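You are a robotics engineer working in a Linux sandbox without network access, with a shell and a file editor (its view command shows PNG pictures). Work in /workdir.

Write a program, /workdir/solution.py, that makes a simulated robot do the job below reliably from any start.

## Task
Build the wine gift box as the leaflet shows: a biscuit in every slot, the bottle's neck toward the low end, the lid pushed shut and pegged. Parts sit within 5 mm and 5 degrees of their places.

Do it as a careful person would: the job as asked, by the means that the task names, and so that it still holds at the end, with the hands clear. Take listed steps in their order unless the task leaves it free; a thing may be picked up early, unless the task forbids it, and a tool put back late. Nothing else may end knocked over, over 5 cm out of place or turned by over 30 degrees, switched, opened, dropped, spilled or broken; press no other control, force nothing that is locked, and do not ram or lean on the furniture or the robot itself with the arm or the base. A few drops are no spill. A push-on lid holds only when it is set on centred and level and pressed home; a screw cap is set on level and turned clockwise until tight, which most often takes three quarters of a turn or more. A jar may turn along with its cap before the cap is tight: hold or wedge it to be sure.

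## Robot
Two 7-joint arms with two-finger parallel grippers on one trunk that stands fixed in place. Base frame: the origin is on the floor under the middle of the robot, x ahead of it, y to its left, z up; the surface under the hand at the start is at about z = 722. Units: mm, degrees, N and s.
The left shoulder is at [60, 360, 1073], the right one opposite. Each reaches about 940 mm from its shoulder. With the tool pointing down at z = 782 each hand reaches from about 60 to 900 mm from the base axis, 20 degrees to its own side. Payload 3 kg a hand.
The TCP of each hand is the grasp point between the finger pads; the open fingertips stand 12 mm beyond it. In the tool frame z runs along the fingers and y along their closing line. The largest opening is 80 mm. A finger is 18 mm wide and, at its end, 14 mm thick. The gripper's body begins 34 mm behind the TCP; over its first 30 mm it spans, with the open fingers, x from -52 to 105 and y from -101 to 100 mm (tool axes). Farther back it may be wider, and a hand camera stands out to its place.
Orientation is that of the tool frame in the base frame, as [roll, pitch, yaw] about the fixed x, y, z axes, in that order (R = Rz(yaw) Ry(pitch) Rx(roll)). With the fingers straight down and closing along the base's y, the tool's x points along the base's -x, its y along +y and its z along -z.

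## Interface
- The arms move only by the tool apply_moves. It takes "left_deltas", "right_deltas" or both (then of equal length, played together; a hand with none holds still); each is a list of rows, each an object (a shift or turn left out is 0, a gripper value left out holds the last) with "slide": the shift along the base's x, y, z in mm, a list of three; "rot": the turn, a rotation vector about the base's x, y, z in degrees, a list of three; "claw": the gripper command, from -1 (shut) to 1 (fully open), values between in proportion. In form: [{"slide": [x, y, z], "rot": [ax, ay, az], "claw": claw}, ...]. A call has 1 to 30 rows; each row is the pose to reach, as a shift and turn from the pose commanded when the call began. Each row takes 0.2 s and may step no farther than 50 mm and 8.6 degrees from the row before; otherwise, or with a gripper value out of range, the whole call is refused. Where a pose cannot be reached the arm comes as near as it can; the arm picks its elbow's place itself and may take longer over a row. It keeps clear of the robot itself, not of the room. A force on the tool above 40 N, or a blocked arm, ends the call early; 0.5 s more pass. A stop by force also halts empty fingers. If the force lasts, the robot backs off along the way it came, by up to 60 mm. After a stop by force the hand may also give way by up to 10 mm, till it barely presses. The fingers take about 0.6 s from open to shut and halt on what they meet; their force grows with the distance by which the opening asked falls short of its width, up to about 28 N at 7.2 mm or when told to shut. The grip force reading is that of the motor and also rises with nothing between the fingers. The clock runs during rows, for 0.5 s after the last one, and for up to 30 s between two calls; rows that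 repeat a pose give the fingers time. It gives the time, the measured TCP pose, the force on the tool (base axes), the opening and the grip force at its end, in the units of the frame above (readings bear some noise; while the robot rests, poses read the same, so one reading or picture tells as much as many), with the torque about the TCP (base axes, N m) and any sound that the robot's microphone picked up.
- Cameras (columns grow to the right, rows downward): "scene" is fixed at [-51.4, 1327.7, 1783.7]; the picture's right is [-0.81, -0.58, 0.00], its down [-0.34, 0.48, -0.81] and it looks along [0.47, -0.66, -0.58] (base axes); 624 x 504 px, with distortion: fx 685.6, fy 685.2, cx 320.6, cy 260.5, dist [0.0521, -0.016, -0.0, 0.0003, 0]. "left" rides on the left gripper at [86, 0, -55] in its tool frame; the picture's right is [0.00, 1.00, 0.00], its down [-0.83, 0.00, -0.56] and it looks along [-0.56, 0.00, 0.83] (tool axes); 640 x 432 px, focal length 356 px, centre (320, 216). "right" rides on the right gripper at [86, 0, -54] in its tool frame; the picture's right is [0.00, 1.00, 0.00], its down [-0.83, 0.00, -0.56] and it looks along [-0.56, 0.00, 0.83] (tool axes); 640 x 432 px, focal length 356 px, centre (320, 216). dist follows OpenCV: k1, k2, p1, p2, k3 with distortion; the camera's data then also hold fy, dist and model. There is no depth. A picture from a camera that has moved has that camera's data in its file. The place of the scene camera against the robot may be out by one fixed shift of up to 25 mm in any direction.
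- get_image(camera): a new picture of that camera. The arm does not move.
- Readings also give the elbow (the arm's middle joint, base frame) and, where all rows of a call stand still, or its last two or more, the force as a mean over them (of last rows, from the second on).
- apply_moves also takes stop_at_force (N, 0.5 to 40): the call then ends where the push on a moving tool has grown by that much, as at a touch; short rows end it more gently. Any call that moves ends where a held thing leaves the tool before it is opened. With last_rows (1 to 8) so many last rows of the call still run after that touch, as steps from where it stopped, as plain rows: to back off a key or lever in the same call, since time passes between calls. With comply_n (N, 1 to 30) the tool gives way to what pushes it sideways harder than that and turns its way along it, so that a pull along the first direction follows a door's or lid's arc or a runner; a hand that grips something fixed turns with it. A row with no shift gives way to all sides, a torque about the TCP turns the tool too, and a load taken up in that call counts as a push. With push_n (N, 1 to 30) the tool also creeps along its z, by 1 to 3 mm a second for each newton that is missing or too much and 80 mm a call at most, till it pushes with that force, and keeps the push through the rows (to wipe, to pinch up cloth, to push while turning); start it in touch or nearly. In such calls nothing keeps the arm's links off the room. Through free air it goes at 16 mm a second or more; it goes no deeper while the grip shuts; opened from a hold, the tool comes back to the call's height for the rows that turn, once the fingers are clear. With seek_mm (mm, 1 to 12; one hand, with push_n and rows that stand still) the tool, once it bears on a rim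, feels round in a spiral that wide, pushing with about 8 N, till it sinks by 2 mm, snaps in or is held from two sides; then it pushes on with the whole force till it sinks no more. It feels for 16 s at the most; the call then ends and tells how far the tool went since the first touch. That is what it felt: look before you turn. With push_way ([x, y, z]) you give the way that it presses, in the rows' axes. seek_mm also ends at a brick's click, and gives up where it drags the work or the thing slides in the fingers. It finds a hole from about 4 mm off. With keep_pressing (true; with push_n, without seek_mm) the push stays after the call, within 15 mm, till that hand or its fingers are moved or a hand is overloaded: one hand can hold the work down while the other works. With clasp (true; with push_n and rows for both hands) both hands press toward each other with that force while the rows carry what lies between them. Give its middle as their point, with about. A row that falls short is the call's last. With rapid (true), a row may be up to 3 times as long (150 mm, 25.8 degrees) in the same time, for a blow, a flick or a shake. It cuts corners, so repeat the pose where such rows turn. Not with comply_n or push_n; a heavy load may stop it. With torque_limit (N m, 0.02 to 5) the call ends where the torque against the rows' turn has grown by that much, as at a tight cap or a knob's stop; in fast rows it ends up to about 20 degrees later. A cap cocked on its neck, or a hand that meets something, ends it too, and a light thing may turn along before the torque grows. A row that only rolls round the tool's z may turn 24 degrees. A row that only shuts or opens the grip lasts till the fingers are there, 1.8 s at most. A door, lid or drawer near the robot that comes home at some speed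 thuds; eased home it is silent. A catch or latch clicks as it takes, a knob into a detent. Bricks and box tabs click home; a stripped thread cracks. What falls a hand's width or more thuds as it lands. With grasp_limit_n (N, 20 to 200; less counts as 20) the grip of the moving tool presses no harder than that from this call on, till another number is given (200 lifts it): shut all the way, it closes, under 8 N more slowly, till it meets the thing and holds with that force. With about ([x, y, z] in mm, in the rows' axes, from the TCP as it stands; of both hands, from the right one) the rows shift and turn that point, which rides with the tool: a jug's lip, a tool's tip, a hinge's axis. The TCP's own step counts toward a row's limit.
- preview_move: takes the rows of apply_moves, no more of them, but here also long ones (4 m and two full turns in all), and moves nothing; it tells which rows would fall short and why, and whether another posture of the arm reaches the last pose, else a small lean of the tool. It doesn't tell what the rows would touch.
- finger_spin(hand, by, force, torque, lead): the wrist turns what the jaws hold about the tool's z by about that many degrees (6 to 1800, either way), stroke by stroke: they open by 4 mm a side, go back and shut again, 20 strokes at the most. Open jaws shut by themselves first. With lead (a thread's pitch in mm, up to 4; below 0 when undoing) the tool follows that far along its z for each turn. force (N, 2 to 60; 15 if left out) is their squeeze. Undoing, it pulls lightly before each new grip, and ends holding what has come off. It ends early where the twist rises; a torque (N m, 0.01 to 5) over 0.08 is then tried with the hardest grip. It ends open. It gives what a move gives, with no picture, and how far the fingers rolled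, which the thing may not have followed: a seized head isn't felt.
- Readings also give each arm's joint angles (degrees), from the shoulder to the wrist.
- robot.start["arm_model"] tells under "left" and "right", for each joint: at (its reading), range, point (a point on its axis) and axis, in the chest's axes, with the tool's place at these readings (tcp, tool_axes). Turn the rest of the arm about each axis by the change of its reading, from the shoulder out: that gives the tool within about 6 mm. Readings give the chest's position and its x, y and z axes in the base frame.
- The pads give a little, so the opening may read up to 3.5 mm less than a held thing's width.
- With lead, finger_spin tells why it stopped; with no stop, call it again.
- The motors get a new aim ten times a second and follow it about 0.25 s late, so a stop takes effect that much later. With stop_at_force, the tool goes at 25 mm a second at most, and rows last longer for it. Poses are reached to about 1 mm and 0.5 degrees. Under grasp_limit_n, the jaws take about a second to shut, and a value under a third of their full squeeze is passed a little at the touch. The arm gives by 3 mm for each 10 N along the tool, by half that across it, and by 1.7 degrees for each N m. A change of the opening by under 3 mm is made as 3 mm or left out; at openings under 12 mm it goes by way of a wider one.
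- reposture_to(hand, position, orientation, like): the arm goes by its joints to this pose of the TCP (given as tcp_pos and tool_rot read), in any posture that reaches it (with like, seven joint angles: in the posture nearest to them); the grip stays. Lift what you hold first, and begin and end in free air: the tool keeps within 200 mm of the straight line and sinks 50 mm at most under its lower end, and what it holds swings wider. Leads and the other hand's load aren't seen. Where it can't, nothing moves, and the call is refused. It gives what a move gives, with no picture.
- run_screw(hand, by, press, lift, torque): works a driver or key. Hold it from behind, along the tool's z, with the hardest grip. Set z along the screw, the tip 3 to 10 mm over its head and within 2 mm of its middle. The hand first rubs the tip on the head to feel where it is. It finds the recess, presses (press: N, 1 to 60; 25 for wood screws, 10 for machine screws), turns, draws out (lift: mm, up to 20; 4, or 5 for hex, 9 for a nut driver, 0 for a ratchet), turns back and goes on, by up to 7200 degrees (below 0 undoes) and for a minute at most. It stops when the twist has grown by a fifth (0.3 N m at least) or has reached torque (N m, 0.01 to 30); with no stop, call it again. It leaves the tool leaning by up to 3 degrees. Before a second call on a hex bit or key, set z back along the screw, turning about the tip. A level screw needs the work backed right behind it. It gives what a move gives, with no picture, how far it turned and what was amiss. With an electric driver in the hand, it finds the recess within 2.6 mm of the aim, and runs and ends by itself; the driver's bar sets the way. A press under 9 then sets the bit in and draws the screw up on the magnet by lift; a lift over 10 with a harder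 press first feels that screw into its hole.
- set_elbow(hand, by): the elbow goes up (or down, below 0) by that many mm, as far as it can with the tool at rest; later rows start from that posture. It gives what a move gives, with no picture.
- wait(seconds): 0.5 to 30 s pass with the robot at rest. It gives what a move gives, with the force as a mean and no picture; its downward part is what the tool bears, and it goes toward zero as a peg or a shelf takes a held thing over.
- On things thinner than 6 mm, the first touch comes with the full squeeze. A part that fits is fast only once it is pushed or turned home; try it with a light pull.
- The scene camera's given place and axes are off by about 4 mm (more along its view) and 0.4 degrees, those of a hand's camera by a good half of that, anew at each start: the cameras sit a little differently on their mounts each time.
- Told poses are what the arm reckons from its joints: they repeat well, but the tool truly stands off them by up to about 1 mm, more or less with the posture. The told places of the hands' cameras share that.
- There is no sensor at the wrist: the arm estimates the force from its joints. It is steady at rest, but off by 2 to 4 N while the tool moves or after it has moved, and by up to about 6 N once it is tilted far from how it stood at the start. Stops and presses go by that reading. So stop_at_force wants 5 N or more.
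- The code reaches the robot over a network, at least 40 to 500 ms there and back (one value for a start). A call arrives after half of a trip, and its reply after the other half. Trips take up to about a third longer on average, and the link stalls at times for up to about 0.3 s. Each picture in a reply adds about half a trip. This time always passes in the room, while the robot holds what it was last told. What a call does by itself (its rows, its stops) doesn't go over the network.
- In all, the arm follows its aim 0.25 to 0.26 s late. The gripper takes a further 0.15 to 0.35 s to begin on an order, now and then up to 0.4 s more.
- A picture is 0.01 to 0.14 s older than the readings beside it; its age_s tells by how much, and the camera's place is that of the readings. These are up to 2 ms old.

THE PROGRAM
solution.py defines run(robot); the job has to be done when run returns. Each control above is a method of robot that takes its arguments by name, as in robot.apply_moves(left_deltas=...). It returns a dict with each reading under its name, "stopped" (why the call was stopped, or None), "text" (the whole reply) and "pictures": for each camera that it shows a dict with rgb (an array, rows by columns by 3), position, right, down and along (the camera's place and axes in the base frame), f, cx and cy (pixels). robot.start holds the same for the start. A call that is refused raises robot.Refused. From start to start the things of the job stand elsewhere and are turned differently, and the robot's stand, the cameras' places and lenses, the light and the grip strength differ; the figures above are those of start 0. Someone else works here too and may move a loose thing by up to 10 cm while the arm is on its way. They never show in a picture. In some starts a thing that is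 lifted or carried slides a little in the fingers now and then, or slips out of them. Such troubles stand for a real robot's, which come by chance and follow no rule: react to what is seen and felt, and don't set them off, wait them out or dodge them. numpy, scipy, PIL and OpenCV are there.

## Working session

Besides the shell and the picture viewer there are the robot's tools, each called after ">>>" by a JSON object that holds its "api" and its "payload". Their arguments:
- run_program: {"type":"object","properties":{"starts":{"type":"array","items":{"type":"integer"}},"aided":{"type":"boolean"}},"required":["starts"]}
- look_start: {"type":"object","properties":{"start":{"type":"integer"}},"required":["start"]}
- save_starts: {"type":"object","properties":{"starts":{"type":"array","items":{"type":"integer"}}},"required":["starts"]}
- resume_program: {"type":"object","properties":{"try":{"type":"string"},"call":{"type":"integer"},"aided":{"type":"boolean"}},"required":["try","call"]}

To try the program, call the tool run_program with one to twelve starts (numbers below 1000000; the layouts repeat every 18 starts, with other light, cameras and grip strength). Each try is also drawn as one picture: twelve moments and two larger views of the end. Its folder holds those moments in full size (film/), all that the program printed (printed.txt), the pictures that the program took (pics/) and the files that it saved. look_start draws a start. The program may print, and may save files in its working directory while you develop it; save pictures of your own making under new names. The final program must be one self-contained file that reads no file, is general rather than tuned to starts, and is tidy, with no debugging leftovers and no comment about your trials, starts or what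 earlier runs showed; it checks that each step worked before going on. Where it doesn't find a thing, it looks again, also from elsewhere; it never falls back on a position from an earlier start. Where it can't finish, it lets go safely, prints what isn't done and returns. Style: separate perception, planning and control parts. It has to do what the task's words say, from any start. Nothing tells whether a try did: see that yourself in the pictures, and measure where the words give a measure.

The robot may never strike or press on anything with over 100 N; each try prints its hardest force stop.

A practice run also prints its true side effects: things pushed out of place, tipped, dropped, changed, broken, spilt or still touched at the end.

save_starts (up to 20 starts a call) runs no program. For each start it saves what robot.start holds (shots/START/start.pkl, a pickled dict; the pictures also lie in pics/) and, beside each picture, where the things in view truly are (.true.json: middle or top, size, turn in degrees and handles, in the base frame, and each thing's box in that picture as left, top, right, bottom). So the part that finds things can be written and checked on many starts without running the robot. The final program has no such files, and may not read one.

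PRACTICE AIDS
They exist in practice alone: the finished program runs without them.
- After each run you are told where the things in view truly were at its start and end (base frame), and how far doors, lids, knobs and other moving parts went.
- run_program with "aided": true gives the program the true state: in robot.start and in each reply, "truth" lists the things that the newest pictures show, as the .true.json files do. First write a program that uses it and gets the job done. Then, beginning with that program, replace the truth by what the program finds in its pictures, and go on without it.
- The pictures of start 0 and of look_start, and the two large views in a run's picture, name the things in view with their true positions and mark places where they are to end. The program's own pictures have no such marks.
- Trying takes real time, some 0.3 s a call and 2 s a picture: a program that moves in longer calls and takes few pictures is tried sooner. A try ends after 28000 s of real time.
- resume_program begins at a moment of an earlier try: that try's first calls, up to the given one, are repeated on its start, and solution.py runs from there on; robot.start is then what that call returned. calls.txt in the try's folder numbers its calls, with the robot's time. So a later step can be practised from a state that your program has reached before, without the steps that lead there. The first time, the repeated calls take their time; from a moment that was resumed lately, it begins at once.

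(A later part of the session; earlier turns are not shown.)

```bash
cd /workdir; cat src/d_plan.py src/e_hand.py
```

```text
# ======================================================================================
# Planning: the kit, where each part belongs, and how a hand gets there
# ======================================================================================

TABLE_Z = 722.0
DOWN = pose(roll=180, yaw=180)
WRIST_YAWS = (-190.0, 100.0)
LEANS = (0, -12, 12, -25, 25, -33, 33, 42)
SHOULDERS = {"left": np.array([60.0, 360.0, 1073.0]), "right": np.array([60.0, -360.0, 1073.0])}
ARM_LENGTH, WRIST_BEHIND, WRIST_ASIDE = 713.0, 207.0, 88.0
LOWEST_IN_BOX = 59.5            # the tool's height when the hand's body is just over the rim
LID_X, LID_AT_MOUTH = 7.7, HALF_LENGTH + LID_HALF_LENGTH


def tool_pose(x=0.0, y=0.0, z=0.0, yaw=0.0, lean=0.0):
    """Fingers down; at yaw 0 the camera is on the robot's side, and a positive lean raises it."""
    return pose(x, y, z, pitch=lean, yaw=yaw) @ DOWN


def tool_yaw(tool):
    """The tool's yaw, counted round the middle of the wrist's range."""
    return wrapped(heading(tool @ pose(yaw=90)) - 90 - np.mean(WRIST_YAWS)) + np.mean(WRIST_YAWS)


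def within_reach(arm, tool):
    """Whether the wrist is near enough to the shoulder, and within its range of turning."""
    shoulder = place(inv(tool), SHOULDERS[arm])
    stretch = np.hypot(shoulder[2] + WRIST_BEHIND, norm(shoulder[:2]) - WRIST_ASIDE)
    return stretch < ARM_LENGTH and WRIST_YAWS[0] < tool_yaw(tool) < WRIST_YAWS[1]


def leaned(grip, lean):
    """A grip turned about the pads, with the fingertips no lower than before."""
    rise = 5 * np.cos(np.radians(lean)) + 9 * abs(np.sin(np.radians(lean))) - 5
    return moved(grip @ pose(z=7, pitch=lean) @ pose(z=-7), rise * Z)


def viewpoint(mount, target, bearing, elevation, distance):
    """The tool's pose from which its camera looks along the bearing and down at a point."""
    tool = tool_pose(yaw=bearing, lean=elevation - 61)
    sight = pose(pitch=elevation, yaw=bearing)[:3, 0]
    return moved(tool, target - distance * sight - (tool @ mount)[:3, 3])


def headroom(points, bodies, margin):
    """How high the points are over the table and over all that stands under them, or within the margin of that."""
    room = points[:, 2].min() - TABLE_Z
    for shape, frame in bodies:
        local = place(inv(frame), points)
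        for _, low, high in shape.blocks:
            over = ((local[:, :2] > low[:2] - margin) & (local[:, :2] < high[:2] + margin)).all(1)
            if over.any():
                room = min(room, local[over, 2].min() - high[2])
    return room


def is_free(arm, tool, hull, bodies, margin):
    """Whether the arm reaches a pose in which the hull, given in the tool's frame, touches nothing."""
    return within_reach(arm, tool) and headroom(place(tool, hull), bodies, margin) > 0.8


def crossing(start, goal):
    """Poses from one to the other that keep the wrist within its range."""
    if abs(tool_yaw(goal) - tool_yaw(start)) < 150:
        return [start, goal]
    return [start, tool_pose(*(start[:3, 3] + goal[:3, 3]) / 2, (tool_yaw(start) + tool_yaw(goal)) / 2), goal]


def route(hull, start, goal, bodies, clearance):
    """Poses that lead up, across and down, so that the hull, given in the tool's frame, passes over all bodies."""
    across = crossing(at_height(start, 0), at_height(goal, 0))
    height = 0.0
    for first, last in zip(across, across[1:]):
        step = difference(first, last)
        for share in np.linspace(0, 1, 2 + int(norm(step[:3]) / 16 + norm(step[3:]) / 5)):
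            height = max(height, clearance - headroom(place(moved(first, share * step), hull), bodies, 10.0))
    path = [start, *crossing(*(at_height(end, max(height, end[2, 3])) for end in (start, goal))), goal]
    return [frame for last, frame in zip(path, path[1:]) if norm(difference(last, frame)) > 0.01] or [goal]


@dataclass(eq=False)
class Place:
    """Where a part is put. It meets a rim or slot at each gate, a height over its final one."""
    base: "Part"
    frame: np.ndarray
    gates: tuple = ()
    release: float = 0.0        # the height at which the hand can go no deeper and lets go
    watched: bool = True        # by the other hand's camera, too
    snug: float = 0.0           # the shift across the part that takes up its play
    tolerance: float = 4.0


@dataclass
class Stance:
    """One way for a part to rest, and how it then looks and is taken."""
    shape: Shape
    grip: np.ndarray = None     # the tool's pose, in the part's frame
    width: float = 0.0          # between the fingers
    turns: tuple = (0,)         # the turns about z that leave it the same
    upright: np.ndarray = None  # of a fallen part, the frame that it has when it stands


@dataclass(eq=False)
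class Part:
    name: str
    home: np.ndarray            # its holder, in the board's frame
    stances: list               # standing, and fallen over if it can be stood up again
    seat: Place = None
    clearance: float = 28.0     # kept under it while it is carried
    pace: float = 65.0          # slow enough for it to stay upright if it should slip out
    easing: float = 10.0        # how far the fingers open to let it go
    frame: np.ndarray = None    # where it is thought to be
    fallen: bool = False
    seated: bool = False

    stance = property(lambda self: self.stances[self.fallen])
    shape = property(lambda self: self.stance.shape)
    width = property(lambda self: self.stance.width)
    opening = property(lambda self: min(self.width + (14 if self.width < 12 else 22), 80))
    letting_go = property(lambda self: self.width + self.easing)

    def alike(self, frame, other):
        """The pose that the part could as well be said to have, and that is turned least from the other."""
        frames = (frame @ pose(yaw=turn) for turn in self.stance.turns)
        return min(frames, key=lambda one: norm(offset(other, one)[3:]))


class Kit:
    """The parts, in the leaflet's order, and what is known of them."""

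    def __init__(self):
        both = (0, 180)
        self.board = Part("board", pose(), [Stance(BOARD)])
        self.bottom = box = Part("bottom", pose(75, 0, BOTTOM_THICKNESS, yaw=-90), [Stance(BOTTOM, turns=both)])
        slots = [(SIDE_SLOT_X, SIDE_Y, 180), (END_X, 0, 90), (SIDE_SLOT_X, -SIDE_Y, 0),
                 (-SIDE_SLOT_X, SIDE_Y, 180), (-END_X, 0, 90), (-SIDE_SLOT_X, -SIDE_Y, 180)]
        stances = [Stance(BISCUIT, tool_pose(z=15), 4, both),
                   Stance(FALLEN_BISCUIT, tool_pose(z=10.3), 56, both, pose(pitch=-90) @ pose(yaw=90))]
        self.biscuits = [
            Part(f"biscuit {k + 1}", pose(-50, 34 * k - 55, 15.2), stances,
                 Place(box, pose(x, y, -1, yaw=yaw), (SLOT_DEPTH,), watched=False), clearance=9, pace=45)
            for k, (x, y, yaw) in enumerate(slots)]
        self.sides = [
            Part(name, pose(0, home), [Stance(SIDE, tool_pose(0, -1.25, 80), 17.5)],
                 Place(box, seat, (BISCUIT_Z,), snug=-1.1, tolerance=7), clearance=38)
            for name, home, seat in (("far side", 250.3, pose(0, SIDE_Y, yaw=180)),
                                     ("near side", 195.3, pose(0, -SIDE_Y)))]
        self.ends = [
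            Part(name, pose(75 * way, 308), [Stance(shape, tool_pose(z=height), 15, both)],
                 Place(box, pose(END_X * way, yaw=90), (RIM_Z, BISCUIT_Z)))
            for name, shape, way, height in (("tall end", TALL_END, -1, 84), ("low end", LOW_END, 1, 68))]
        self.yokes = [
            Part(name, pose(75 * way, 365), [Stance(shape, tool_pose(x, 0, height), 9, both)],
                 Place(box, pose(YOKE_X * way, yaw=90), (RIM_Z, RIM_Z - EAR_Z), LOWEST_IN_BOX - height))
            for name, shape, way, x, height in (("body yoke", BODY_YOKE, -1, -33, 41),
                                                ("neck yoke", NECK_YOKE, 1, -28, 57))]
        self.bottle = Part("bottle", pose(0, -215, 35), [Stance(BOTTLE, tool_pose(-42, 0, 8), 57)],
                           Place(box, pose(1.5, 0, 40.4), (78,), 34), easing=2.5)
        self.lid = Part("lid", pose(0, -335, 14), [Stance(LID, tool_pose(66, 0, 21), 18)],
                        Place(box, pose(LID_X, 0, GROOVE_Z[0])))
        stances = [Stance(PEG, tool_pose(z=31), 15.8, (0, -30, 30, -60, 60, -90, 90, -120, -150, 180)),
                   Stance(FALLEN_PEG, tool_pose(z=5.6), 15.8, upright=pose(PEG_HEAD, pitch=-90))]
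        self.peg = Part("peg", pose(*PEG_HOLE, RACK_HEIGHT - PIN_LENGTH), stances,
                        Place(box, pose(END_X, 0, GROOVE_Z[0] + 6 - PIN_LENGTH, yaw=90), (PIN_LENGTH,)), clearance=14)
        self.peg_holder = Place(self.board, self.peg.home, (PIN_LENGTH,), watched=False)
        self.lid_started = Place(box, pose(LID_AT_MOUTH - 118, 0, GROOVE_Z[0]), tolerance=20)
        self.order = [*self.biscuits, *self.sides, *self.ends, *self.yokes, self.bottle, self.lid, self.peg]
        self.parts = [self.board, self.bottom, *self.order]

    def as_delivered(self):
        """The board with all parts in their holders, as one shape."""
        return Group([(part.shape, part.home) for part in self.parts if part is not self.peg], np.eye(4))

    def lay_out(self, board):
        for part in self.parts[:-1]:
            part.frame = board @ part.home

    def joined(self, base):
        """A part and all that is seated on it."""
        return [base] + [part for part in self.order if part.seated and part.seat.base is base]

    def assembly(self, base, firm=False):
        """A part with all that is seated on it as one shape, and the bodies that are left.

        The firm shape of the box leaves out all that can creep along it.
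        """
        members = [base, *self.ends, *self.sides] if firm else self.joined(base)
        shapes = [part.shape.lengthwise() if firm and part in self.sides else part.shape for part in members]
        return Group(zip(shapes, (part.frame for part in members)), base.frame), self.bodies(*members)

    def relocate(self, base, frame):
        change = frame @ inv(base.frame)
        for part in self.joined(base):
            part.frame = change @ part.frame

    def bodies(self, *without):
        return [(part.shape, part.frame) for part in self.parts if part not in without and part.frame is not None]

    def surfaces(self):
        """The heights of the table, the board, and the rack and bottom on it."""
        board = self.board.frame[2, 3]
        return board - BOARD_THICKNESS, board, board + (RACK_HEIGHT + BOTTOM_THICKNESS) / 2

    def resting_poses(self, views, whole, shape, middle, others):
        """The likely poses round a point of a whole that rests on this shape, on a surface or on the low holders."""
        return [guess for z in self.surfaces()
                for guess in candidates(views, whole, np.r_[middle[:2], z + shape.foot], 140, 2.5, 20)
                if -4 < headroom(place(guess, shape.hull()), others, -2.5) < 20]

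    def walls(self, x, z):
        """The points of the far and the near side's inner faces at this place along the box, in the box's frame."""
        return [place(inv(self.bottom.frame) @ side.frame, (x * side.seat.frame[0, 0], 7.5, z)) for side in self.sides]

    def target(self, part, where, rise=0.0):
        """The part's pose at a height over its place; between the sides it is centred on them as they stand."""
        frame = moved(where.frame, rise * Z)
        if where is part.seat and part in (*self.ends, *self.yokes):
            far, near = self.walls(frame[0, 3], np.clip(rise + EAR_Z, 0, RIM_Z))
            frame[1, 3] = (far[1] + near[1]) / 2
            if part in self.yokes:
                frame = pose((far[0] + near[0]) / 2, *frame[1:3, 3], yaw=np.degrees(np.arctan2(*(far - near)[1::-1])))
        return where.base.frame @ frame

    def misfit(self, part, where):
        """The shift and turn by which a part is off its place."""
        goal = self.target(part, where)
        return offset(goal, part.alike(part.frame, goal))

    def in_place(self, part, where):
        shift, turn = np.split(self.misfit(part, where), 2)
        return norm(shift) < where.tolerance and norm(turn[:2] if part is self.peg else turn) < 4.5

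    def heights(self, part, where):
        """How high over its place each end of the part's foot is."""
        reach = min(part.shape.hull()[:, 0].max(), SIDE_SLOT_X)
        return place(inv(self.target(part, where)) @ part.frame, [reach * X, -reach * X])[:, 2]

    def settle(self, part, where):
        """Notes that a part is in its place. Once seated, only a side has room to stand elsewhere along the box."""
        part.seated = where is part.seat
        free = (part in self.sides, 0, 0, 0, 0, 0) if part.seated else (1, 1, 0, 0, 0, 1)
        part.frame = self.target(part, where) @ nudge(self.misfit(part, where) * free)

    def flush(self, way):
        """Notes that the sides, with the yokes in them, stand out no longer at the tall end (-1) or the low end (1)."""
        for side, wall in zip(self.sides, self.walls(0, 0)):
            side.frame = moved(side.frame, -way * max(way * wall[0], 0) * self.bottom.frame[:3, 0])
        for yoke in self.yokes:
            if yoke.seated:
                self.settle(yoke, yoke.seat)

    def shelf(self, part, resting):
        """Where a part that was taken from a resting pose is set down for the time being."""
        frame = inv(self.board.frame) @ resting
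        if part in (*self.sides, *self.ends, *self.yokes):
            y = 480 if part is self.sides[1] else 550
            frame = pose(-45, y, -BOARD_THICKNESS, yaw=180 * round(heading(frame) / 180))
        elif part is self.peg:
            frame = pose(-130, 10, part.shape.foot, yaw=heading(frame))
        return Place(self.board, frame, watched=False, tolerance=15)

    def perches(self, part):
        """Places on top of the sides where a fallen part can be stood up: only so high can the hand lie level."""
        height = RIM_Z + part.stances[0].shape.foot
        return [Place(side, pose(x, -1, height, yaw=yaw) @ inv(part.stance.upright), watched=False)
                for side, x, yaw in product(self.sides, (-40, 40, -125, 125), (0, 90, 180, 270))]

    def grips(self, arm, part, places):
        """The grips with which the hand touches nothing else, here or at one of the places, the best first.

        Each comes with its place and with the part's pose, named so that the grip is the same at the place.
        The last ones are shallower, or leave it to the sense of touch whether there is room.
        """
        taking, leaving = hand_shape(part.opening).hull(), hand_shape(part.letting_go).hull()
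        bodies, turns, margin = self.bodies(part), part.stance.turns, -0.5 if part is self.bottle else 1.5
        flips = (0, 180) if len(turns) == 1 else (0,)
        for back, slack, lean, turn, flip in product((0, 5, 10), (0, 3), LEANS, turns, flips):
            grip = leaned(part.stance.grip @ pose(yaw=flip), lean) @ pose(z=-back)
            if is_free(arm, moved(part.frame @ pose(yaw=turn) @ grip, slack * Z), taking, bodies, 1.5):
                for where, spin in product(places, turns):
                    goal = moved(where.base.frame @ where.frame, (where.release + slack) * Z)
                    if is_free(arm, goal @ pose(yaw=spin) @ grip, leaving, bodies, margin):
                        yield where, part.frame @ pose(yaw=turn - spin), pose(yaw=spin) @ grip

    def peg_in_the_way(self):
        """Whether the peg stands so near the bottom that it hinders the work or is shut in by the finished box."""
        finished = deepcopy(self)
        finished.bottom.frame = moved(self.bottom.frame, self.pull())
        finished.parts = [finished.board, *finished.sides, finished.peg]
        for side in finished.sides:
            side.frame = finished.target(side, side.seat)
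        beside = np.abs(place(inv(self.bottom.frame), self.peg.frame[:3, 3])[:2]) - (HALF_LENGTH, HALF_WIDTH)
        return beside.max() < 50 or not any(finished.grips("left", finished.peg, [finished.peg.seat]))

    def pull(self):
        """The shift that brings the bottom up to the biscuit rack, where the arm reaches all its slots."""
        return self.board.frame[:3, 0] * (52.5 - place(inv(self.board.frame), self.bottom.frame[:3, 3])[0])


# ======================================================================================
# Control: one hand
# ======================================================================================

ROW_TIME, ROWS_PER_CALL = 0.2, 30
LAG_NOISE = np.array([0.8, 0.8, 1.2, 0.25, 0.25, 0.25])
ALONG_PADS = np.array([1, 0, 1, 0, 1, 0])       # the shifts and the turn that a part can make between the pads


class Trouble(Exception):
    """The job cannot go on."""


class Mishap(Trouble):
    """A step went wrong in a way that another try may mend."""


class Hand:
    """Moves one hand. It keeps the pose that it has commanded, tool, and the one that the arm reports, actual."""

    def __init__(self, robot, name):
        self.robot, self.name = robot, name
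        self.load = None            # the part in the fingers
        self.hold = np.eye(4)       # its pose in the tool's frame
        self.taken_from = None      # its pose before that
        self.reading = robot.start
        self.tool = self.actual
        self.mount = inv(self.tool) @ camera_pose(robot.start["pictures"][name])

    def note(self, reply):
        self.reading = {**self.reading, **reply}
        if self.load:
            self.load.frame = self.actual @ self.hold

    @property
    def actual(self):
        return pose(*self.reading[self.name + "_tcp_pos"], *self.reading[self.name + "_tool_rot"])

    @property
    def gap(self):
        return self.reading[self.name + "_finger_gap"]

    def hull(self, gap=0.0):
        """Points on the hand and on its load, in the tool's frame."""
        points = hand_shape(max(gap, self.gap)).hull()
        return np.r_[points, place(self.hold, self.load.shape.hull())] if self.load else points

    def rows(self, frames):
        rows, turn = [], np.zeros(3)
        for frame in frames:
            shift, rot = np.split(difference(self.tool, frame), 2)
            turn = min((rot, rot - 360 * unit(rot)), key=lambda option: norm(option - turn))
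            rows.append({"slide": shift.tolist(), "rot": turn.tolist()})
        return rows

    def reaches(self, goals):
        """Whether the arm can follow these poses, with a little to spare."""
        rows = self.rows([moved(goal, 4 * X) for goal in goals])
        return "fall short" not in self.robot.preview_move(**{self.name + "_deltas": rows})["text"]

    def play(self, frames, gap=None, **options):
        """Runs one call through these poses; returns whether the hand got to the last."""
        rows = self.rows(frames)
        if gap is not None:
            rows[0]["claw"] = float(np.clip(gap / 40 - 1, -1, 1))
        self.note(self.robot.apply_moves(**{self.name + "_deltas": rows}, **options))
        text, step = self.reading["text"], difference(self.tool, frames[-1])
        arrived = not self.reading["stopped"] and "out of reach" not in text
        if arrived:
            self.tool = frames[-1]
        elif "row's line" in text and norm(step[3:]) < 0.5:
            way = unit(step[:3])
            self.tool = moved(self.tool, way * (difference(self.tool, self.actual)[:3] @ way))
        else:
            self.tool = self.actual
        trace(self, rows, options)  #D
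        if self.load and self.gap < max(0.4 * self.load.width, self.load.width - 6):
            part, self.load = self.load, None
            part.frame = levelled(part.frame)
            raise Mishap(f"the {part.name} slipped out of the fingers")
        return arrived

    def follow(self, goals, speed=200.0, turn=40.0, rest=0, gap=None, **options):
        """Moves through the poses on straight lines; returns whether the hand got to the last."""
        path = [self.tool]
        for goal in goals:
            start = path[-1]
            step = difference(start, goal)
            count = int(np.ceil(max(norm(step[:3]) / speed, norm(step[3:]) / turn, 1e-3) / ROW_TIME))
            paces = np.r_[0.3, 0.7, np.ones(count - 2), 0.7, 0.3] if count > 2 else np.ones(count)
            path += [moved(start, share * step) for share in np.cumsum(paces) / paces.sum()]
        path += path[-1:] * rest
        return all(self.play(path[first:first + ROWS_PER_CALL], gap if first == 1 else None, **options)
                   for first in range(1, len(path), ROWS_PER_CALL))

    def move(self, *goals, **options):
        """Moves through free air."""
        if not self.follow(goals, **options):
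            raise Mishap(f"the {self.name} hand was stopped: {self.reading['stopped'] or 'out of reach'}")
        lag = difference(self.tool, self.actual)
        self.tool = moved(self.tool, lag - np.clip(lag, -LAG_NOISE, LAG_NOISE))

    def rise(self, height, speed=70.0):
        self.move(moved(self.tool, height * Z), speed=speed, rest=1)

    def touch(self, goal, speed, force, via=()):
        """Moves slowly till the force is met; returns how far the hand stays short of the goal."""
        way = unit(difference(self.tool, goal)[:3])
        self.follow([*via, goal], speed=speed, turn=8.0, stop_at_force=force)
        return difference(self.actual, goal)[:3] @ way

    def steer(self, point, goal):
        """Shifts the hand till, by the readings, a point that rides with the tool is at the goal."""
        for _ in range(4):
            miss = goal - place(self.actual, point)
            if norm(miss) < 0.45:
                break
            self.move(moved(self.tool, miss), speed=20, rest=2)

    def open(self, gap):
        self.load = None
        self.play([self.tool], gap)

    def close_on(self, part, grip):
        """Shuts the fingers, which centre a part between their pads; returns whether they hold it."""
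        any(self.play([self.tool], 0.0) for _ in range(3))
        self.play([self.tool] * 2)
        if -3.6 <= self.gap - part.width <= 1.5 and self.gap > 0.45 * part.width:
            self.load, self.taken_from = part, part.frame
            self.hold = nudge(offset(self.actual, part.frame @ grip) * ALONG_PADS) @ inv(grip)
        return self.load is part

    def picture(self):
        self.note(self.robot.get_image(camera=self.name))
        return self.reading["pictures"][self.name]
```

```bash
cd /workdir; tail -n 22 src/b_shapes.py; sed -n 1,62p src/c_vision.py; cat src/f_eyes.py
```

```text
    shape.block(span(23), span(101), (-70, -32))
    shape.block(span(32), span(101), (-115, -70))
    shape.block((-53, -23), span(18), (-85, -32))
    shape.block((55, 106), span(19), (-100, -32))
    shape.block(span(60), span(60), (-270, -115))
    return shape


def pad_shape(y):
    """The line where a finger's dark pad meets its pale body, in the tool's frame."""
    shape = Shape(piece=3.0)
    shape.line((8, y, 10.5), (8, y, -1.5), X, -np.sign(y) * Y, DARK)
    return shape


BOARD, BOTTOM, BISCUIT, SIDE = board_shape(), bottom_shape(), biscuit_shape(), side_shape()
TALL_END, LOW_END = end_shape(RIM_Z, False), end_shape(74, True)
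BODY_YOKE, NECK_YOKE = yoke_shape(39.5, 31.7, 30, 11.6), yoke_shape(54.5, 17.8, 15.3, 27.5)
BOTTLE, LID, PEG = bottle_shape(), lid_shape(), peg_shape()
FALLEN_BISCUIT, FALLEN_PEG = fallen_biscuit_shape(), fallen_peg_shape()


# ======================================================================================
# Perception: fitting shapes to pictures
# ======================================================================================

PROFILE_STEP = 0.5


def camera_pose(picture):
    frame = np.eye(4)
    axes = np.array([picture["right"], picture["down"], picture["along"]], float).T
    frame[:3, :3] = Rotation.from_matrix(axes).as_matrix()
    frame[:3, 3] = picture["position"]
    return frame


class View:
    """A hand camera's picture, with the tool's pose, the camera's mount on it and the hands that block the sight."""

    def __init__(self, picture, tool, mount, hands):
        self.rgb = np.asarray(picture["rgb"], np.float32)
        self.focal = np.array([picture["f"], picture.get("fy", picture["f"])])
        self.centre = np.array([picture["cx"], picture["cy"]]) - 0.5
        self.lens = np.asarray(picture.get("dist", np.zeros(5)), float)
        self.tool, self.mount, self.hands = tool, mount, hands

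    @property
    def camera(self):
        return self.tool @ self.mount

    def project(self, points):
        local = place(inv(self.camera), points)
        flat = local[..., :2] / np.maximum(local[..., 2:], 1.0)
        square = np.minimum((flat ** 2).sum(-1, keepdims=True), 2.0)
        return flat * (1 + self.lens[0] * square + self.lens[1] * square ** 2) * self.focal + self.centre

    def ray(self, pixel):
        flat = (np.asarray(pixel, float) - self.centre) / self.focal
        square = flat @ flat
        flat = flat / (1 + self.lens[0] * square + self.lens[1] * square ** 2)
        return unit(self.camera[:3, :3] @ np.r_[flat, 1.0])

    def shows(self, points, border=3):
        pixels = self.project(points)
        ahead = place(inv(self.camera), points)[..., 2] > 15
        return ahead & ((pixels > border) & (pixels < np.array(self.rgb.shape[1::-1]) - border)).all(-1)

    def colours(self, pixels):
        grid = pixels.reshape(-1, pixels.shape[-2], 2).astype(np.float32)
        values = cv2.remap(self.rgb, grid, None, cv2.INTER_LINEAR, borderMode=cv2.BORDER_REPLICATE)
        return values.reshape(*pixels.shape[:-1], 3)

    def hidden(self, points, bodies):
        """Which points lie behind a hand or one of these (shape, pose) bodies."""
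        covered = np.zeros(len(points), bool)
        for shape, frame in [*bodies, *self.hands]:
            for own, low, high in shape.blocks:
                back = inv(frame @ own)
                eye = place(back, self.camera[:3, 3])
                sight = place(back, points) - eye + 1e-9
                near, far = (low + 0.3 - eye) / sight, (high - 0.3 - eye) / sight
                enters, leaves = np.minimum(near, far).max(1), np.maximum(near, far).min(1)
                covered |= (enters < leaves) & (enters < 1) & (enters > 0)
# ======================================================================================
# Control: both arms, and looking with their cameras
# ======================================================================================

RESTS = {"left": tool_pose(480, 420, 1000), "right": tool_pose(480, -300, 1000, yaw=30)}
OVERVIEWS = [tool_pose(x, y, 1030, lean=12) for x, y in ((640, 450), (640, 30), (640, 240), (590, -110), (640, 680))]
MOUTH_VIEWS = [tool_pose(55, 0, 140, 0, -10), tool_pose(90, -50, 140, 90, -10)]     # in the box's frame
END_VIEWS = [tool_pose(114, 0, 135, 180), tool_pose(150, -10, 135, 125)]
CALIBRATION_VIEWS = [(0, 70, 230), (0, 56, 170), (0, 35, 200), (45, 60, 190), (85, 60, 190), (85, 80, 200),
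                     (-45, 60, 190), (-90, 40, 200), (-90, 65, 190), (-150, 75, 220)]


class Arms:
    """Moves the hands over the kit and keeps what is known of the kit up to date."""

    def __init__(self, robot):
        self.left, self.right = Hand(robot, "left"), Hand(robot, "right")
        self.kit = Kit()

    def path(self, hand, start, goal, gap=0.0):
        clearance = hand.load.clearance if hand.load else 14.0
        return route(hand.hull(gap), start, goal, self.kit.bodies(hand.load), clearance)

    def travel(self, hand, goal, gap=None):
        pace = dict(speed=hand.load.pace, turn=25) if hand.load else {}
        hand.move(*self.path(hand, hand.tool, goal, gap or 0.0), gap=gap, rest=2, **pace)

    def retire(self, hand):
        if norm(difference(hand.tool, RESTS[hand.name])) > 10:
            self.travel(hand, RESTS[hand.name])

    def face(self, hand, target, bearing, elevation, distance):
        """Turns a camera on a point; returns whether the arm reaches so far."""
        goal = viewpoint(hand.mount, target, bearing, elevation, distance)
        goal = moved(goal, Z * max(0, 15 - headroom(place(goal, hand.hull(80)), self.kit.bodies(hand.load), 10)))
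        if not (within_reach(hand.name, goal) and hand.reaches(self.path(hand, hand.tool, goal))):
            return False
        self.travel(hand, goal, gap=None if hand.load else 80)
        return True

    def look(self, hand):
        picture = hand.picture()
        keep(self, hand, picture)  #D
        hands = [(hand_shape(each.gap, margin=2), each.actual) for each in (self.left, self.right)]
        return View(picture, hand.actual, hand.mount, hands)

    def look_round(self, target, distance):
        """Pictures of a point by the left camera, from one side after another."""
        bearing = np.degrees(np.arctan2(*(target - SHOULDERS["left"])[1::-1]))
        for turn, elevations in ((0, (65, 45)), (50, (60, 45)), (-50, (60, 45)), (90, (75,)), (-90, (75,))):
            if any(self.face(self.left, target, bearing + turn, elevation, distance) for elevation in elevations):
                yield self.look(self.left)

    def survey(self):
        """Finds the board, the bottom and the peg, and calibrates the left camera on the bottom."""
        kit, hand = self.kit, self.left
        self.retire(self.right)
        views, delivered = [], kit.as_delivered()
        for goal in OVERVIEWS:
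            hand.move(at_height(hand.tool, max(hand.tool[2, 3], 1000)), goal, rest=2)
            views.append(self.look(hand))
            if len(views) > 1:
                middle = np.array([650, 150, TABLE_Z + BOARD_THICKNESS])
                guesses = candidates(views, delivered, middle, 400, 5, 2, tops_only=True)
                fit = best_fit(views, delivered, guesses, (10, 10, 10, 0, 0, 2))
                show("kit", fit)  #D
                if fit.good(0.45, 200):
                    break
        else:
            raise Trouble("the parts board was not found")
        kit.lay_out(fit.frame)
        if not self.refit(kit.bottom, views, (8, 8, 6, 0, 0, 3)):
            self.find(kit.bottom)
        views += self.calibrate()
        for view in views:
            view.mount = hand.mount
        bottom = kit.bottom.frame
        kit.lay_out(fit_shape(views, delivered, fit.frame, (10, 10, 10, 0, 0, 1)).frame)
        kit.bottom.frame = bottom
        log("board", v6(kit.board.frame), "bottom", v6(bottom), "mount", v6(hand.mount))  #D
        self.find_peg(views)
        self.calibrate_right()

    def calibrate(self):
        bottom, hand = self.kit.bottom, self.left
        middle = bottom.frame[:3, 3] - 20 * X
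        views = [self.look(hand) for angles in CALIBRATION_VIEWS if self.face(hand, middle, *angles)]
        for spread in ((10, 10, 10, 0.6, 0.6, 2), (2, 2, 2, 0.3, 0.3, 0.5)):
            fits = [fit_shape([view], BOTTOM, bottom.frame, spread, self.kit.bodies(bottom)) for view in views]
            fits = [fit for fit in fits if fit.good(0.6, 30)]
            if len(fits) < 5:
                raise Trouble("the bottom was not seen well enough")
            hand.mount, bottom.frame = calibrate(hand.mount, fits)
            for view in views:
                view.mount = hand.mount
        for fit in fits: show("cal", fit, bottom.frame)  #D
        return views

    def calibrate_right(self):
        """Finds the right camera's mount from a picture of the bottom."""
        hand, bottom = self.right, self.kit.bottom
        self.retire(self.left)
        for bearing, elevation in ((55, 45), (35, 55), (75, 45)):
            if self.face(hand, bottom.frame[:3, 3], bearing, elevation, 260):
                view = self.look(hand)
                if self.register(view, bottom, 10):
                    hand.mount = view.mount
                    return self.retire(hand)
        raise Trouble("the right camera does not see the bottom")

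    def refit(self, part, views, spread, support=0.45, firm=False):
        """Fits a part, with all that is seated on it, near where it is thought to be; returns whether it is there."""
        whole, others = self.kit.assembly(part, firm)
        fit = fit_shape(views, whole, part.frame, spread, others)
        show(part.name, fit, part.frame); truth(part.name.split()[-1])  #D
        if fit.good(support):
            self.kit.relocate(part, fit.frame)
        return fit.good(support)

    def refit_sides(self, views, along=3.0):
        for side in self.kit.sides:
            self.refit(side, views, (along, 1, 0.5, 1.5, 0.2, 0.5))

    def register(self, view, base, spread, firm=False):
        """Corrects a view's camera so that it sees the base where that is thought to be."""
        whole, others = self.kit.assembly(base, firm)
        fit = fit_shape([view], whole, base.frame, (spread, spread, spread, 0.6, 0.6, 0.6), others)
        show("register", fit, base.frame)  #D
        if fit.good(0.4, 25):
            view.mount = inv(view.tool) @ base.frame @ inv(fit.frame) @ view.camera
        return fit.good(0.4, 25)

    def find(self, part, hints=()):
        """Looks for a part that is not where it was thought to be: round there, and then round each hinted pose."""
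        kit = self.kit
        self.retire(self.right)
        if part is kit.peg:
            return self.find_peg([])
        part.fallen = False
        whole, others = kit.assembly(part)
        shapes = [whole, *(stance.shape for stance in part.stances[1:])]
        leaning = [hint @ pose(roll=roll) for hint in (part.frame, *hints) for roll in (0, -11, 11)]
        for middle in (frame[:3, 3] for frame in (part.frame, *hints)):
            views = []
            for view in self.look_round(np.r_[middle[:2], kit.surfaces()[2]], 290):
                views.append(view)
                if len(views) == 1:
                    continue
                fits = [best_fit(views, shape, kit.resting_poses(views, shape, stance.shape, middle, others),
                                 (4, 4, 4, 3, 2, 4), others) for shape, stance in zip(shapes, part.stances)]
                fits[0] = max(fits[0], best_fit(views, whole, leaning, (6, 6, 4, 6, 3, 3), others), key=merit)
                for fit in fits: show("find " + part.name, fit)  #D
                truth(part.name.split()[-1])  #D
                fit = max(fits, key=merit)
                if fit.good(0.6, 16) or fit.good(0.35, 150):
                    part.fallen = fit is not fits[0]
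                    return kit.relocate(part, part.alike(fit.frame, part.frame))
        raise Trouble(f"the {part.name} was not found")

    def find_peg(self, views):
        """Picks the peg out by its colour, and measures it from near by."""
        kit, hand, peg = self.kit, self.left, self.kit.peg
        for goal in [None, *OVERVIEWS] if views else OVERVIEWS:
            if goal is not None:
                self.travel(hand, goal, gap=80)
                views = [self.look(hand)]
            spots = [spot for view in views for spot in red_spots(view, kit.board.frame[2, 3] + PEG_HEAD)
                     if not view.hidden(spot[None], [(BOTTLE, kit.bottle.frame)])[0]]
            while spots:
                spot = max(spots, key=lambda one: sum(norm(one - other) < 20 for other in spots))
                middle = np.median([other for other in spots if norm(spot - other) < 20], axis=0)
                spots = [other for other in spots if norm(spot - other) >= 20]
                near = list(islice(self.look_round(middle, 170), 2))
                standing, lying = peg_fits(near, middle, kit.surfaces(), kit.bodies(peg))
                show("peg", standing); show("peg lying", lying); truth("peg")  #D
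                fit = max(standing, lying, key=merit)
                if fit.good(0.55, 12):
                    peg.frame, peg.fallen = fit.frame, fit is lying
                    return
        raise Trouble("the peg was not found")

    def see_box(self, tools):
        """Measures the box and its sides from these poses of the left hand, in the box's frame; returns the views."""
        kit, hand = self.kit, self.left
        goals, views = [kit.bottom.frame @ tool for tool in tools], []
        for goal in sorted(goals, key=lambda tool: norm(difference(hand.tool, tool))):
            self.travel(hand, goal, gap=80)
            views.append(self.look(hand))
        if not self.refit(kit.bottom, views, (6, 5, 1.5, 0, 0, 2), firm=True):
            self.find(kit.bottom)
        views = [view for view in views if self.register(view, kit.bottom, 2, firm=True)]
        self.refit_sides(views, along=6)
        return views

    def see_lid(self):
        """Measures the lid at the mouth of its grooves, or part of the way in."""
        kit, lid = self.kit, self.kit.lid
        views, tilted = self.see_box(MOUTH_VIEWS), [lid.frame @ pose(pitch=pitch) for pitch in (0, -4, 4, -8)]
        fit = track(views, LID, lid.frame, (5, 5, 5, 1, 1.5, 1.5), tilted, (12, 6, 10, 1, 3, 2), kit.bodies(lid),
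                    pose(-LID_HALF_LENGTH, 0, 6))
        show("lid", fit, lid.frame); truth("lid"); log("   lid in box", offset(kit.target(lid, lid.seat), fit.frame))  #D
        if not fit.good(0.45):
            raise Mishap("the lid is not seen")
        lid.frame = fit.frame

    def see_shut_lid(self):
        """Measures how far the lid stands out over the low end."""
        kit, lid = self.kit, self.kit.lid
        views = self.see_box(END_VIEWS)
        lid.frame = kit.target(lid, lid.seat) @ pose(kit.misfit(lid, lid.seat)[0])
        if not self.refit(lid, views, (20, 1.5, 0.3, 0, 0, 0.4), 0.35):
            self.see_lid()
        log("   lid in box", offset(kit.target(lid, lid.seat), lid.frame))  #D

    def brace(self, way):
        """Sets the open left fingers against the sides at the tall end (-1) or the low end (1), and pushes them flush."""
        kit, hand = self.kit, self.left
        flush = kit.bottom.frame @ tool_pose(way * (HALF_LENGTH + 9.3), 0, 72, 90 + 90 * way)
        beside = flush @ pose(12)
        self.travel(hand, moved(beside, 40 * Z), gap=80)
        if hand.touch(beside, 25, 12) < 3 and hand.touch(flush, 12, 12) < 1.5:
            kit.flush(way)

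    def unbrace(self):
        self.left.move(self.left.tool @ pose(6), moved(self.left.tool @ pose(6), 45 * Z), speed=50)
```

```bash
cd /workdir; cat src/g_fitting.py src/h_job.py
```

```text
# ======================================================================================
# Control: fitting a held part
# ======================================================================================

HOVER, PAST_GATE = 5.0, 5.0
EAR_SLIDE = [(-2.5, 1.7, 6), (0.7, 1.7, 6), (2.5, -1.7, 6), (4, 0.3, 5), (7, 0, 0)]     # depth, shift aside, tilt
DODGES = [(0, 0), *((0.27 * np.sqrt(k) * np.cos(2.4 * k), 0.27 * np.sqrt(k) * np.sin(2.4 * k)) for k in range(24))]


class Insertion:
    """Takes the part in a hand to its place and lowers it in, past each rim or slot, measuring as it goes."""

    def __init__(self, arms, hand, where):
        self.arms, self.kit, self.hand, self.part, self.where = arms, arms.kit, hand, hand.load, where
        self.anchor = None      # the base's pose, as seen from over the place
        self.watched = False    # whether the right camera looks on
        self.sight = None       # that camera's pose in the base's frame

    def run(self):
        """Returns whether the part is seen in its place afterwards."""
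        if self.where.gates:
            self.approach()
            for gate in self.where.gates:
                self.pass_gate(gate)
            self.let_go()
        else:
            self.set_down()
        seen = self.see_result()
        for _ in range(2):
            if seen and self.part in self.kit.yokes and self.kit.heights(self.part, self.where).max() > 4:
                self.press_down()
                seen = self.see_result()
        self.arms.retire(self.arms.right)
        return seen and self.kit.in_place(self.part, self.where)

    def tool_at(self, rise, dodge=(0, 0)):
        return self.kit.target(self.part, self.where, rise) @ pose(*dodge) @ inv(self.hand.hold)

    def lowest(self):
        """The height over its place down to which the hand can take the part."""
        points = place(self.tool_at(0), hand_shape(self.part.letting_go).hull())
        return max(self.where.release, 1 - headroom(points, self.kit.bodies(self.part), -1.5))

    def set_down(self):
        """Lowers the part by feel onto a surface."""
        self.arms.travel(self.hand, self.tool_at(self.part.clearance))
        self.hand.touch(self.tool_at(-3), 20, 8)
        self.let_go()

    def let_go(self):
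        self.hand.open(self.part.letting_go)
        self.part.frame = self.kit.target(self.part, self.where)
        self.hand.rise(50 + self.where.release)

    @property
    def blind(self):
        """Whether the held part hides its place from the hand's own camera."""
        return self.hand.load is self.kit.bottle

    def approach(self):
        """Brings the part over its place, which is looked for anew if it has been moved."""
        arms, base = self.arms, self.where.base
        for _ in range(3):
            arms.travel(self.hand, self.tool_at(self.where.gates[0] + self.part.clearance))
            if self.blind or arms.refit(base, [arms.look(self.hand)], (5, 5, 1.5, 0, 0, 2), 0.38):
                self.anchor = base.frame
                if self.where.watched:
                    self.post_watch()
                if not self.blind or self.sight is not None:
                    return
            arms.find(base)
        raise Mishap(f"the place of the {self.part.name} is not seen")

    def post_watch(self):
        """Points the right camera at the face of the part."""
        target = self.kit.target(self.part, self.where, self.where.gates[0] / 2 + 10)[:3, 3]
        across = heading(self.hand.tool @ DOWN)
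        bearing = min((wrapped(across + turn) for turn in (-90, 90)), key=lambda angle: abs(angle - 55))
        bearing += np.clip(55 - bearing, -12, 55)
        self.watched = any(self.arms.face(self.arms.right, target, bearing + turn, 24, distance)
                           for distance in (290, 340) for turn in (0, -15))
        self.watch()

    def pass_gate(self, gate):
        """Tries the measured aim and then small dodges round it; from the last gate the part goes on down."""
        for dodge in DODGES:
            self.aim(gate + HOVER, dodge)
            if self.lowest() > gate - PAST_GATE:
                raise Mishap(f"the {self.part.name} has slid too far in the fingers")
            if self.gets_past(gate, dodge) and (gate != self.where.gates[-1] or self.gets_home(dodge)):
                return
        raise Mishap(f"the {self.part.name} does not go in")

    def shift_to(self, goal):
        """Goes up first, or down last and by feel."""
        hand = self.hand
        sinking = hand.tool[2, 3] > goal[2, 3] + 1.5
        level = (hand.tool if sinking else goal)[2, 3]
        hand.move(at_height(hand.tool, level), at_height(goal, level), speed=30, turn=15, rest=1)
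        if sinking:
            hand.touch(goal, 25, 8)

    def aim(self, rise, dodge):
        self.shift_to(self.tool_at(rise, dodge))
        for _ in range(3):
            self.watch()
            miss = difference(self.hand.tool, self.tool_at(rise, dodge))
            log("   miss", miss)  #D
            self.shift_to(self.tool_at(rise, dodge))
            if norm(miss) < 3:
                break

    def gets_past(self, gate, dodge):
        """A part that is caught either stops the hand or turns between the fingers."""
        if self.part in self.kit.yokes and gate < RIM_Z:
            short = self.slide_ears_in(gate, dodge)
        else:
            short = self.hand.touch(self.tool_at(gate - PAST_GATE, dodge), 12, 8)
        at = offset(self.kit.target(self.part, self.where, gate), self.part.frame)  #D
        if short < 2.5 and self.watched:
            self.watch()
        through = short < 2.5 and self.kit.heights(self.part, self.where).max() < gate - 2
        log("   attempt", self.part.name.replace(" ", "_"), gate, int(through), *at.round(2), round(short, 1), *(self.kit.heights(self.part, self.where) - gate).round(1), *np.round(dodge, 2), *np.round([(lambda f, n: f[1] - n[1])(*self.kit.walls(self.where.frame[0, 3], 90))] if self.kit.sides[1].seated else [0], 2))  #D
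        return through

    def slide_ears_in(self, gate, dodge):
        """Dips one edge of a yoke's ears into the grooves and slides it along till the other edge drops in, too."""
        def tool_at(depth, aside, tilt):
            ears = self.kit.target(self.part, self.where, gate - depth) @ pose(dodge[0], dodge[1] + aside, EAR_Z, tilt)
            return ears @ pose(z=-EAR_Z) @ inv(self.hand.hold)

        self.hand.move(tool_at(*EAR_SLIDE[0]), speed=20, turn=12, rest=1)
        *via, goal = (tool_at(*stage) for stage in EAR_SLIDE[1:])
        return self.hand.touch(goal, 4, 13, via)

    def gets_home(self, dodge):
        goal = self.tool_at(self.lowest() or -1.5, np.add(dodge, (0, self.where.snug)))
        short = self.hand.touch(goal, 15, 8)
        log("   short", round(short, 1), "lowest", round(self.lowest(), 1))  #D
        return short < 4.5 or not self.watched

    def press_down(self):
        """Presses the shut fingers on the higher horn of a yoke that has jammed in its grooves."""
        kit, hand = self.kit, self.hand
        horn = 35 * np.sign(np.subtract(*kit.heights(self.part, self.where)))
        goal = kit.target(self.part, self.where) @ tool_pose(horn, 0, LOWEST_IN_BOX)
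        goal = min((goal, goal @ pose(yaw=180)), key=lambda tool: norm(difference(hand.tool, tool)))
        hand.move(at_height(goal, hand.tool[2, 3]), speed=60, gap=0, rest=3)
        hand.touch(goal, 25, 10)
        hand.rise(50 + self.where.release)
        hand.open(self.part.letting_go)

    def see_base(self):
        """Measures what the part is put on; returns the pictures, the right camera's last."""
        arms, base = self.arms, self.where.base
        views = [arms.look(arms.left)]
        self.kit.relocate(base, self.anchor)
        if not self.blind and not arms.refit(base, views, (1.5, 1.5, 0.5, 0, 0, 0.5), 0.6):
            arms.refit(base, views, (5, 5, 1.5, 0, 0, 2), 0.7)
            self.anchor = base.frame
        if self.watched:
            view = arms.look(arms.right)
            if self.sight is not None:
                view.mount = inv(view.tool) @ base.frame @ self.sight
            if (self.sight is not None and arms.register(view, base, 1.2)) or arms.register(view, base, 3.5):
                self.sight = inv(base.frame) @ view.camera
                views.append(view)
        return views

    def watch(self):
        """Measures the held part against its place. Between the pads it may slide and turn, but not move aside."""
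        kit, hand, part, base = self.kit, self.hand, self.part, self.where.base
        views, others, pads = self.see_base(), kit.bodies(part), inv(hand.hold)
        if part in (*kit.ends, *kit.yokes):
            self.arms.refit_sides(views)
        if len(views) == 1:
            fit = fit_shape(views, part.shape, part.frame, (1.5, 0, 1, 0, 0.5, 0), others, pads)
        else:
            turned = [hand.actual @ pose(pitch=pitch) @ hand.hold for pitch in (0, -8, 8, -16, 16)]
            fit = track(views, part.shape, part.frame, (3, 0, 3, 0, 4, 0), turned, (12, 0, 14, 0, 5, 0), others, pads)
        log("   held", offset(hand.actual, fit.frame @ pads), fit.doubt, f"{fit.matched:.0f}/{fit.visible}"); truth(part.name.split()[-1])  #D
        if fit.good(0.4):
            part.frame, hand.hold = fit.frame, inv(hand.actual) @ fit.frame
        fit = fit_shape(views[1:], part.shape, part.frame, (1.5, 1, 1.5, 0, 0, 0), others, inv(hand.hold))
        if fit.good(0.6):
            aside = offset(hand.actual, fit.frame @ inv(hand.hold))[1]
            log("   aside", round(aside, 2), fit.doubt[1].round(2))  #D
            kit.relocate(base, moved(base.frame, -aside * hand.actual[:3, 1]))

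    def see_result(self):
        """Measures where the part has come to rest; returns whether it is seen there."""
        kit, part = self.kit, self.part
        views = self.see_base() if self.where.gates else [self.arms.look(self.hand)]
        goal = kit.target(part, self.where)
        spread = np.array([4, 3, 4, 2, 2, 2 * (part is not kit.peg)])
        jammed = [goal @ pose(z=9, pitch=pitch) for pitch in (-5, 0, 5) if part in kit.yokes]
        fit = track(views, part.shape, goal, 0.4 * spread, [goal, *jammed], 1.5 * spread, kit.bodies(part))
        show("seated " + part.name, fit, goal); truth(part.name.split()[-1])  #D
        part.frame = fit.frame if fit.good(0.4, 6) else goal
        return fit.good(0.4, 6)


class LidFeed:
    """Feeds the lid in the right hand into the sides' grooves, while the left hand backs the sides."""

    def __init__(self, arms, hand, where):
        self.arms, self.kit, self.hand, self.where = arms, arms.kit, hand, where

    def lid_at(self, depth, dodge=(0, 0)):
        """The lid's pose with its front edge this far past the sides' ends."""
        far, near = self.kit.walls(HALF_LENGTH, GROOVE_Z[0])
        x = max(far[0], near[0]) + LID_HALF_LENGTH - depth
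        return self.kit.bottom.frame @ pose(x, (far[1] + near[1]) / 2 + dodge[0], GROOVE_Z[0] + 0.6 + dodge[1])

    def run(self):
        """Returns whether the lid is seen in its grooves afterwards."""
        arms, hand, lid = self.arms, self.hand, self.kit.lid
        arms.travel(hand, self.lid_at(-20) @ inv(hand.hold))
        for _ in range(4):
            self.aim()
            arms.brace(-1)
            fed = any(self.feed(dodge) for dodge in DODGES[:9])
            arms.unbrace()
            if fed:
                arms.retire(arms.left)
                hand.open(lid.opening)
                hand.rise(50)
                arms.retire(hand)
                arms.see_lid()
                return self.kit.in_place(lid, self.where)
        hand.move(self.lid_at(-30) @ inv(hand.hold), speed=30)
        raise Mishap("the lid does not go into its grooves")

    def aim(self):
        hand = self.hand
        for _ in range(3):
            self.arms.see_lid()
            hand.hold = inv(hand.actual) @ self.kit.lid.frame
            goal = self.lid_at(-8) @ inv(hand.hold)
            miss = difference(hand.tool, goal)
            log("   miss", miss)  #D
            hand.move(goal, speed=20, turn=5, rest=2)
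            if norm(miss) < 2.5:
                break

    def feed(self, dodge):
        """One try; the lid is drawn back if it meets anything."""
        hand, front = self.hand, -LID_HALF_LENGTH * X
        inward = -self.kit.bottom.frame[:3, 0]
        hand.steer(place(hand.hold, front), place(self.lid_at(-2, dodge), front))
        outside, way = hand.tool, self.kit.misfit(self.kit.lid, self.where)[0]
        log("   lid attempt", place(inv(self.lid_at(0)) @ self.kit.lid.frame, front) - front, offset(self.lid_at(0), self.kit.lid.frame)[3:])  #D
        if hand.touch(moved(outside, 14 * inward), 10, 8) < 3 and hand.touch(moved(outside, way * inward), 25, 12) < 15:
            return True
        hand.move(moved(outside, -3 * inward), speed=30, rest=2)
        return False


# ======================================================================================
# Control: the job
# ======================================================================================

class Job(Arms):
    def choose_grip(self, hand, part, places):
        """The best grip that is clear and in reach both here and at one of the places, and that place."""
        for where, frame, grip in islice(self.kit.grips(hand.name, part, places), 40):
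            taking, leaving = frame @ grip, self.kit.target(part, where, where.release) @ grip
            above = [moved(tool, 100 * Z) for tool in (taking, leaving)]
            if hand.reaches([*crossing(hand.tool, above[0])[1:], taking, *crossing(*above), leaving]):
                part.frame = frame
                return grip, where
        raise Mishap(f"there is no way to take the {part.name}")

    def line_up(self, hand, part, grip):
        """Measures a part from just above its grip; returns whether it is there."""
        for _ in range(3):
            guess = part.frame
            self.travel(hand, moved(guess @ grip, 35 * Z), gap=part.opening)
            view = self.look(hand)
            hand.mount = view.mount = centred_on_fingers(view, hand.gap)
            if not self.refit(part, [view], (5, 5, 1.5, 0, 0, 0 if part.shape is PEG else 3)):
                return False
            if norm(offset(guess, part.frame)) < 3.5:
                break
        return True

    def grasp(self, hand, part, grip):
        """Shuts the fingers on a part; returns whether they hold it."""
        goal = part.frame @ grip
        hand.move(moved(goal, 16 * Z), speed=80)
        if hand.touch(goal, 25, 12) < 2 and hand.close_on(part, grip):
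            return True
        hand.open(part.opening)
        hand.move(moved(goal, 40 * Z), speed=60)
        return False

    def pick(self, hand, part, places):
        """Takes a part up with a grip that suits one of the places; returns that place."""
        self.retire(self.right if hand is self.left else self.left)
        grip, where = self.choose_grip(hand, part, places)
        log("grip", part.name, v6(part.frame @ grip @ DOWN), v6(where.base.frame @ where.frame @ grip @ DOWN))  #D
        if not (self.line_up(hand, part, grip) and self.grasp(hand, part, grip)):
            raise Mishap(f"the {part.name} is not where it was thought to be")
        part.seated = False
        hand.rise(25, speed=45)
        return where

    def stand_up(self, hand, part):
        """Stands a fallen part on top of a side, from where it can be taken as usual."""
        Insertion(self, hand, self.pick(hand, part, self.kit.perches(part))).set_down()
        part.frame, part.fallen = part.frame @ part.stance.upright, False

    def empty(self, hand):
        """Sets down what a hand still holds, and lifts it clear."""
        if hand.load:
            Insertion(self, hand, self.kit.shelf(hand.load, hand.taken_from)).set_down()
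        else:
            hand.rise(30)

    def put(self, part, where, hand=None, fitting=Insertion):
        """Takes a part to a place. After a mishap it is looked for, and taken again from where it has come to be."""
        kit, hand = self.kit, hand or self.left
        resting = part.frame
        for attempt in range(6):
            try:
                if attempt:
                    self.empty(hand)
                    self.find(part, [resting, kit.target(part, where)])
                    resting = part.frame
                if part.fallen:
                    self.stand_up(hand, part)
                if kit.in_place(part, where) or fitting(self, hand, self.pick(hand, part, [where])).run():
                    return kit.settle(part, where)
                say(f"Trying again: the {part.name} is not seen in its place.")
            except Mishap as mishap:
                say(f"Trying again: {mishap}.")
        raise Trouble(f"the {part.name} could not be put in its place")

    def clear_the_way(self):
        """Puts the peg in its holder if it hinders, and sets the near side down where it leaves room for the hand."""
        kit, side = self.kit, self.kit.sides[1]
        if kit.peg_in_the_way():
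            self.put(kit.peg, kit.peg_holder)
        self.put(side, kit.shelf(side, side.frame))

    def pull_bottom(self):
        """Draws the loose bottom near with the open fingers behind its far edge."""
        kit, hand, bottom = self.kit, self.left, self.kit.bottom
        hook = tool_pose(-12, HALF_WIDTH + 15, 3, 90, -15)
        for _ in range(3):
            if norm(kit.pull()) < 3:
                return
            self.travel(hand, moved(bottom.frame @ hook, 40 * Z), gap=80)
            if self.refit(bottom, [self.look(hand)], (5, 5, 1.5, 0, 0, 2)):
                start, pull = bottom.frame @ hook, kit.pull()
                hand.move(moved(start, 15 * Z), speed=80)
                if hand.touch(start, 25, 12) < 3:
                    hand.touch(moved(start, pull + 6.5 * unit(pull)), 20, 15)
                    kit.relocate(bottom, moved(bottom.frame, pull))
                hand.move(moved(hand.tool, -5 * unit(pull)), moved(hand.tool, 50 * Z - 5 * unit(pull)), speed=80)
            self.face(hand, bottom.frame[:3, 3], 0, 60, 200)
            if not self.refit(bottom, [self.look(hand)], (10, 10, 1.5, 0, 0, 4)):
                self.find(bottom)

    def square_sides(self):
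        """Pushes sides that have crept along the box back flush with the bottom; returns whether any had."""
        crept = np.array([wall[0] for wall in self.kit.walls(0, 0)])
        log("   crept", crept)  #D
        ways = [way for way in (-1, 1) if (way * crept).max() > 3]
        for way in ways:
            self.brace(way)
            self.unbrace()
        return bool(ways)

    def fill(self, part):
        """Puts a part between the sides."""
        self.square_sides()
        self.put(part, part.seat)

    def shut_lid(self):
        """Takes the started lid by its handle with the left hand, which reaches farther, and pushes it home."""
        kit, hand, lid = self.kit, self.left, self.kit.lid
        for attempt in range(5):
            out = kit.misfit(lid, lid.seat)[0]
            if abs(out) < 0.6 + 0.25 * attempt:
                return kit.settle(lid, lid.seat)
            grips = (leaned(tool_pose(22, 0, 21, 180), lean) for lean in (0, 12, 25))
            grip = next((one for one in grips if hand.reaches(self.path(hand, hand.tool, lid.frame @ one))), None)
            if grip is None:
                break
            self.travel(hand, moved(lid.frame @ grip, 35 * Z), gap=lid.opening)
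            if self.grasp(hand, lid, grip):
                with suppress(Mishap):
                    hand.touch(moved(hand.tool, -out * kit.bottom.frame[:3, 0]), 25, 12)
                hand.open(lid.opening)
                hand.rise(40)
            self.see_shut_lid()
            if attempt == 0 and self.square_sides():
                self.see_shut_lid()
        raise Trouble("the lid does not shut")

    def steps(self):
        kit = self.kit
        return [("survey", self.survey), ("clear", self.clear_the_way), ("pull", self.pull_bottom),
                *((part.name, partial(self.put, part, part.seat)) for part in (*kit.biscuits, *kit.sides)),
                *((part.name, partial(self.fill, part)) for part in (*kit.ends, *kit.yokes, kit.bottle)),
                ("start lid", partial(self.put, kit.lid, kit.lid_started, self.right, LidFeed)),
                ("shut lid", self.shut_lid), ("peg", partial(self.put, kit.peg, kit.peg.seat))]

    def perform(self, step):
        """Does a step, anew if a hand is stopped on the way."""
        for _ in range(2):
            try:
                return step()
            except Mishap as mishap:
                say(f"Trying again: {mishap}.")
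                self.stand_clear()
        step()

    def stand_clear(self):
        for hand in (self.left, self.right):
            with suppress(Trouble, hand.robot.Refused):
                if hand.load:
                    self.empty(hand)
                self.retire(hand)


def run(robot):
    job = Job(robot)
    steps = job.steps()
    try:
        while steps:
            job.perform(steps[0][1])
            del steps[0]
        say("The box is built.")
    except (Trouble, robot.Refused) as trouble:
        say(f"Stopped: {trouble}. Not done: {', '.join(name for name, _ in steps)}.")
    job.stand_clear()
```

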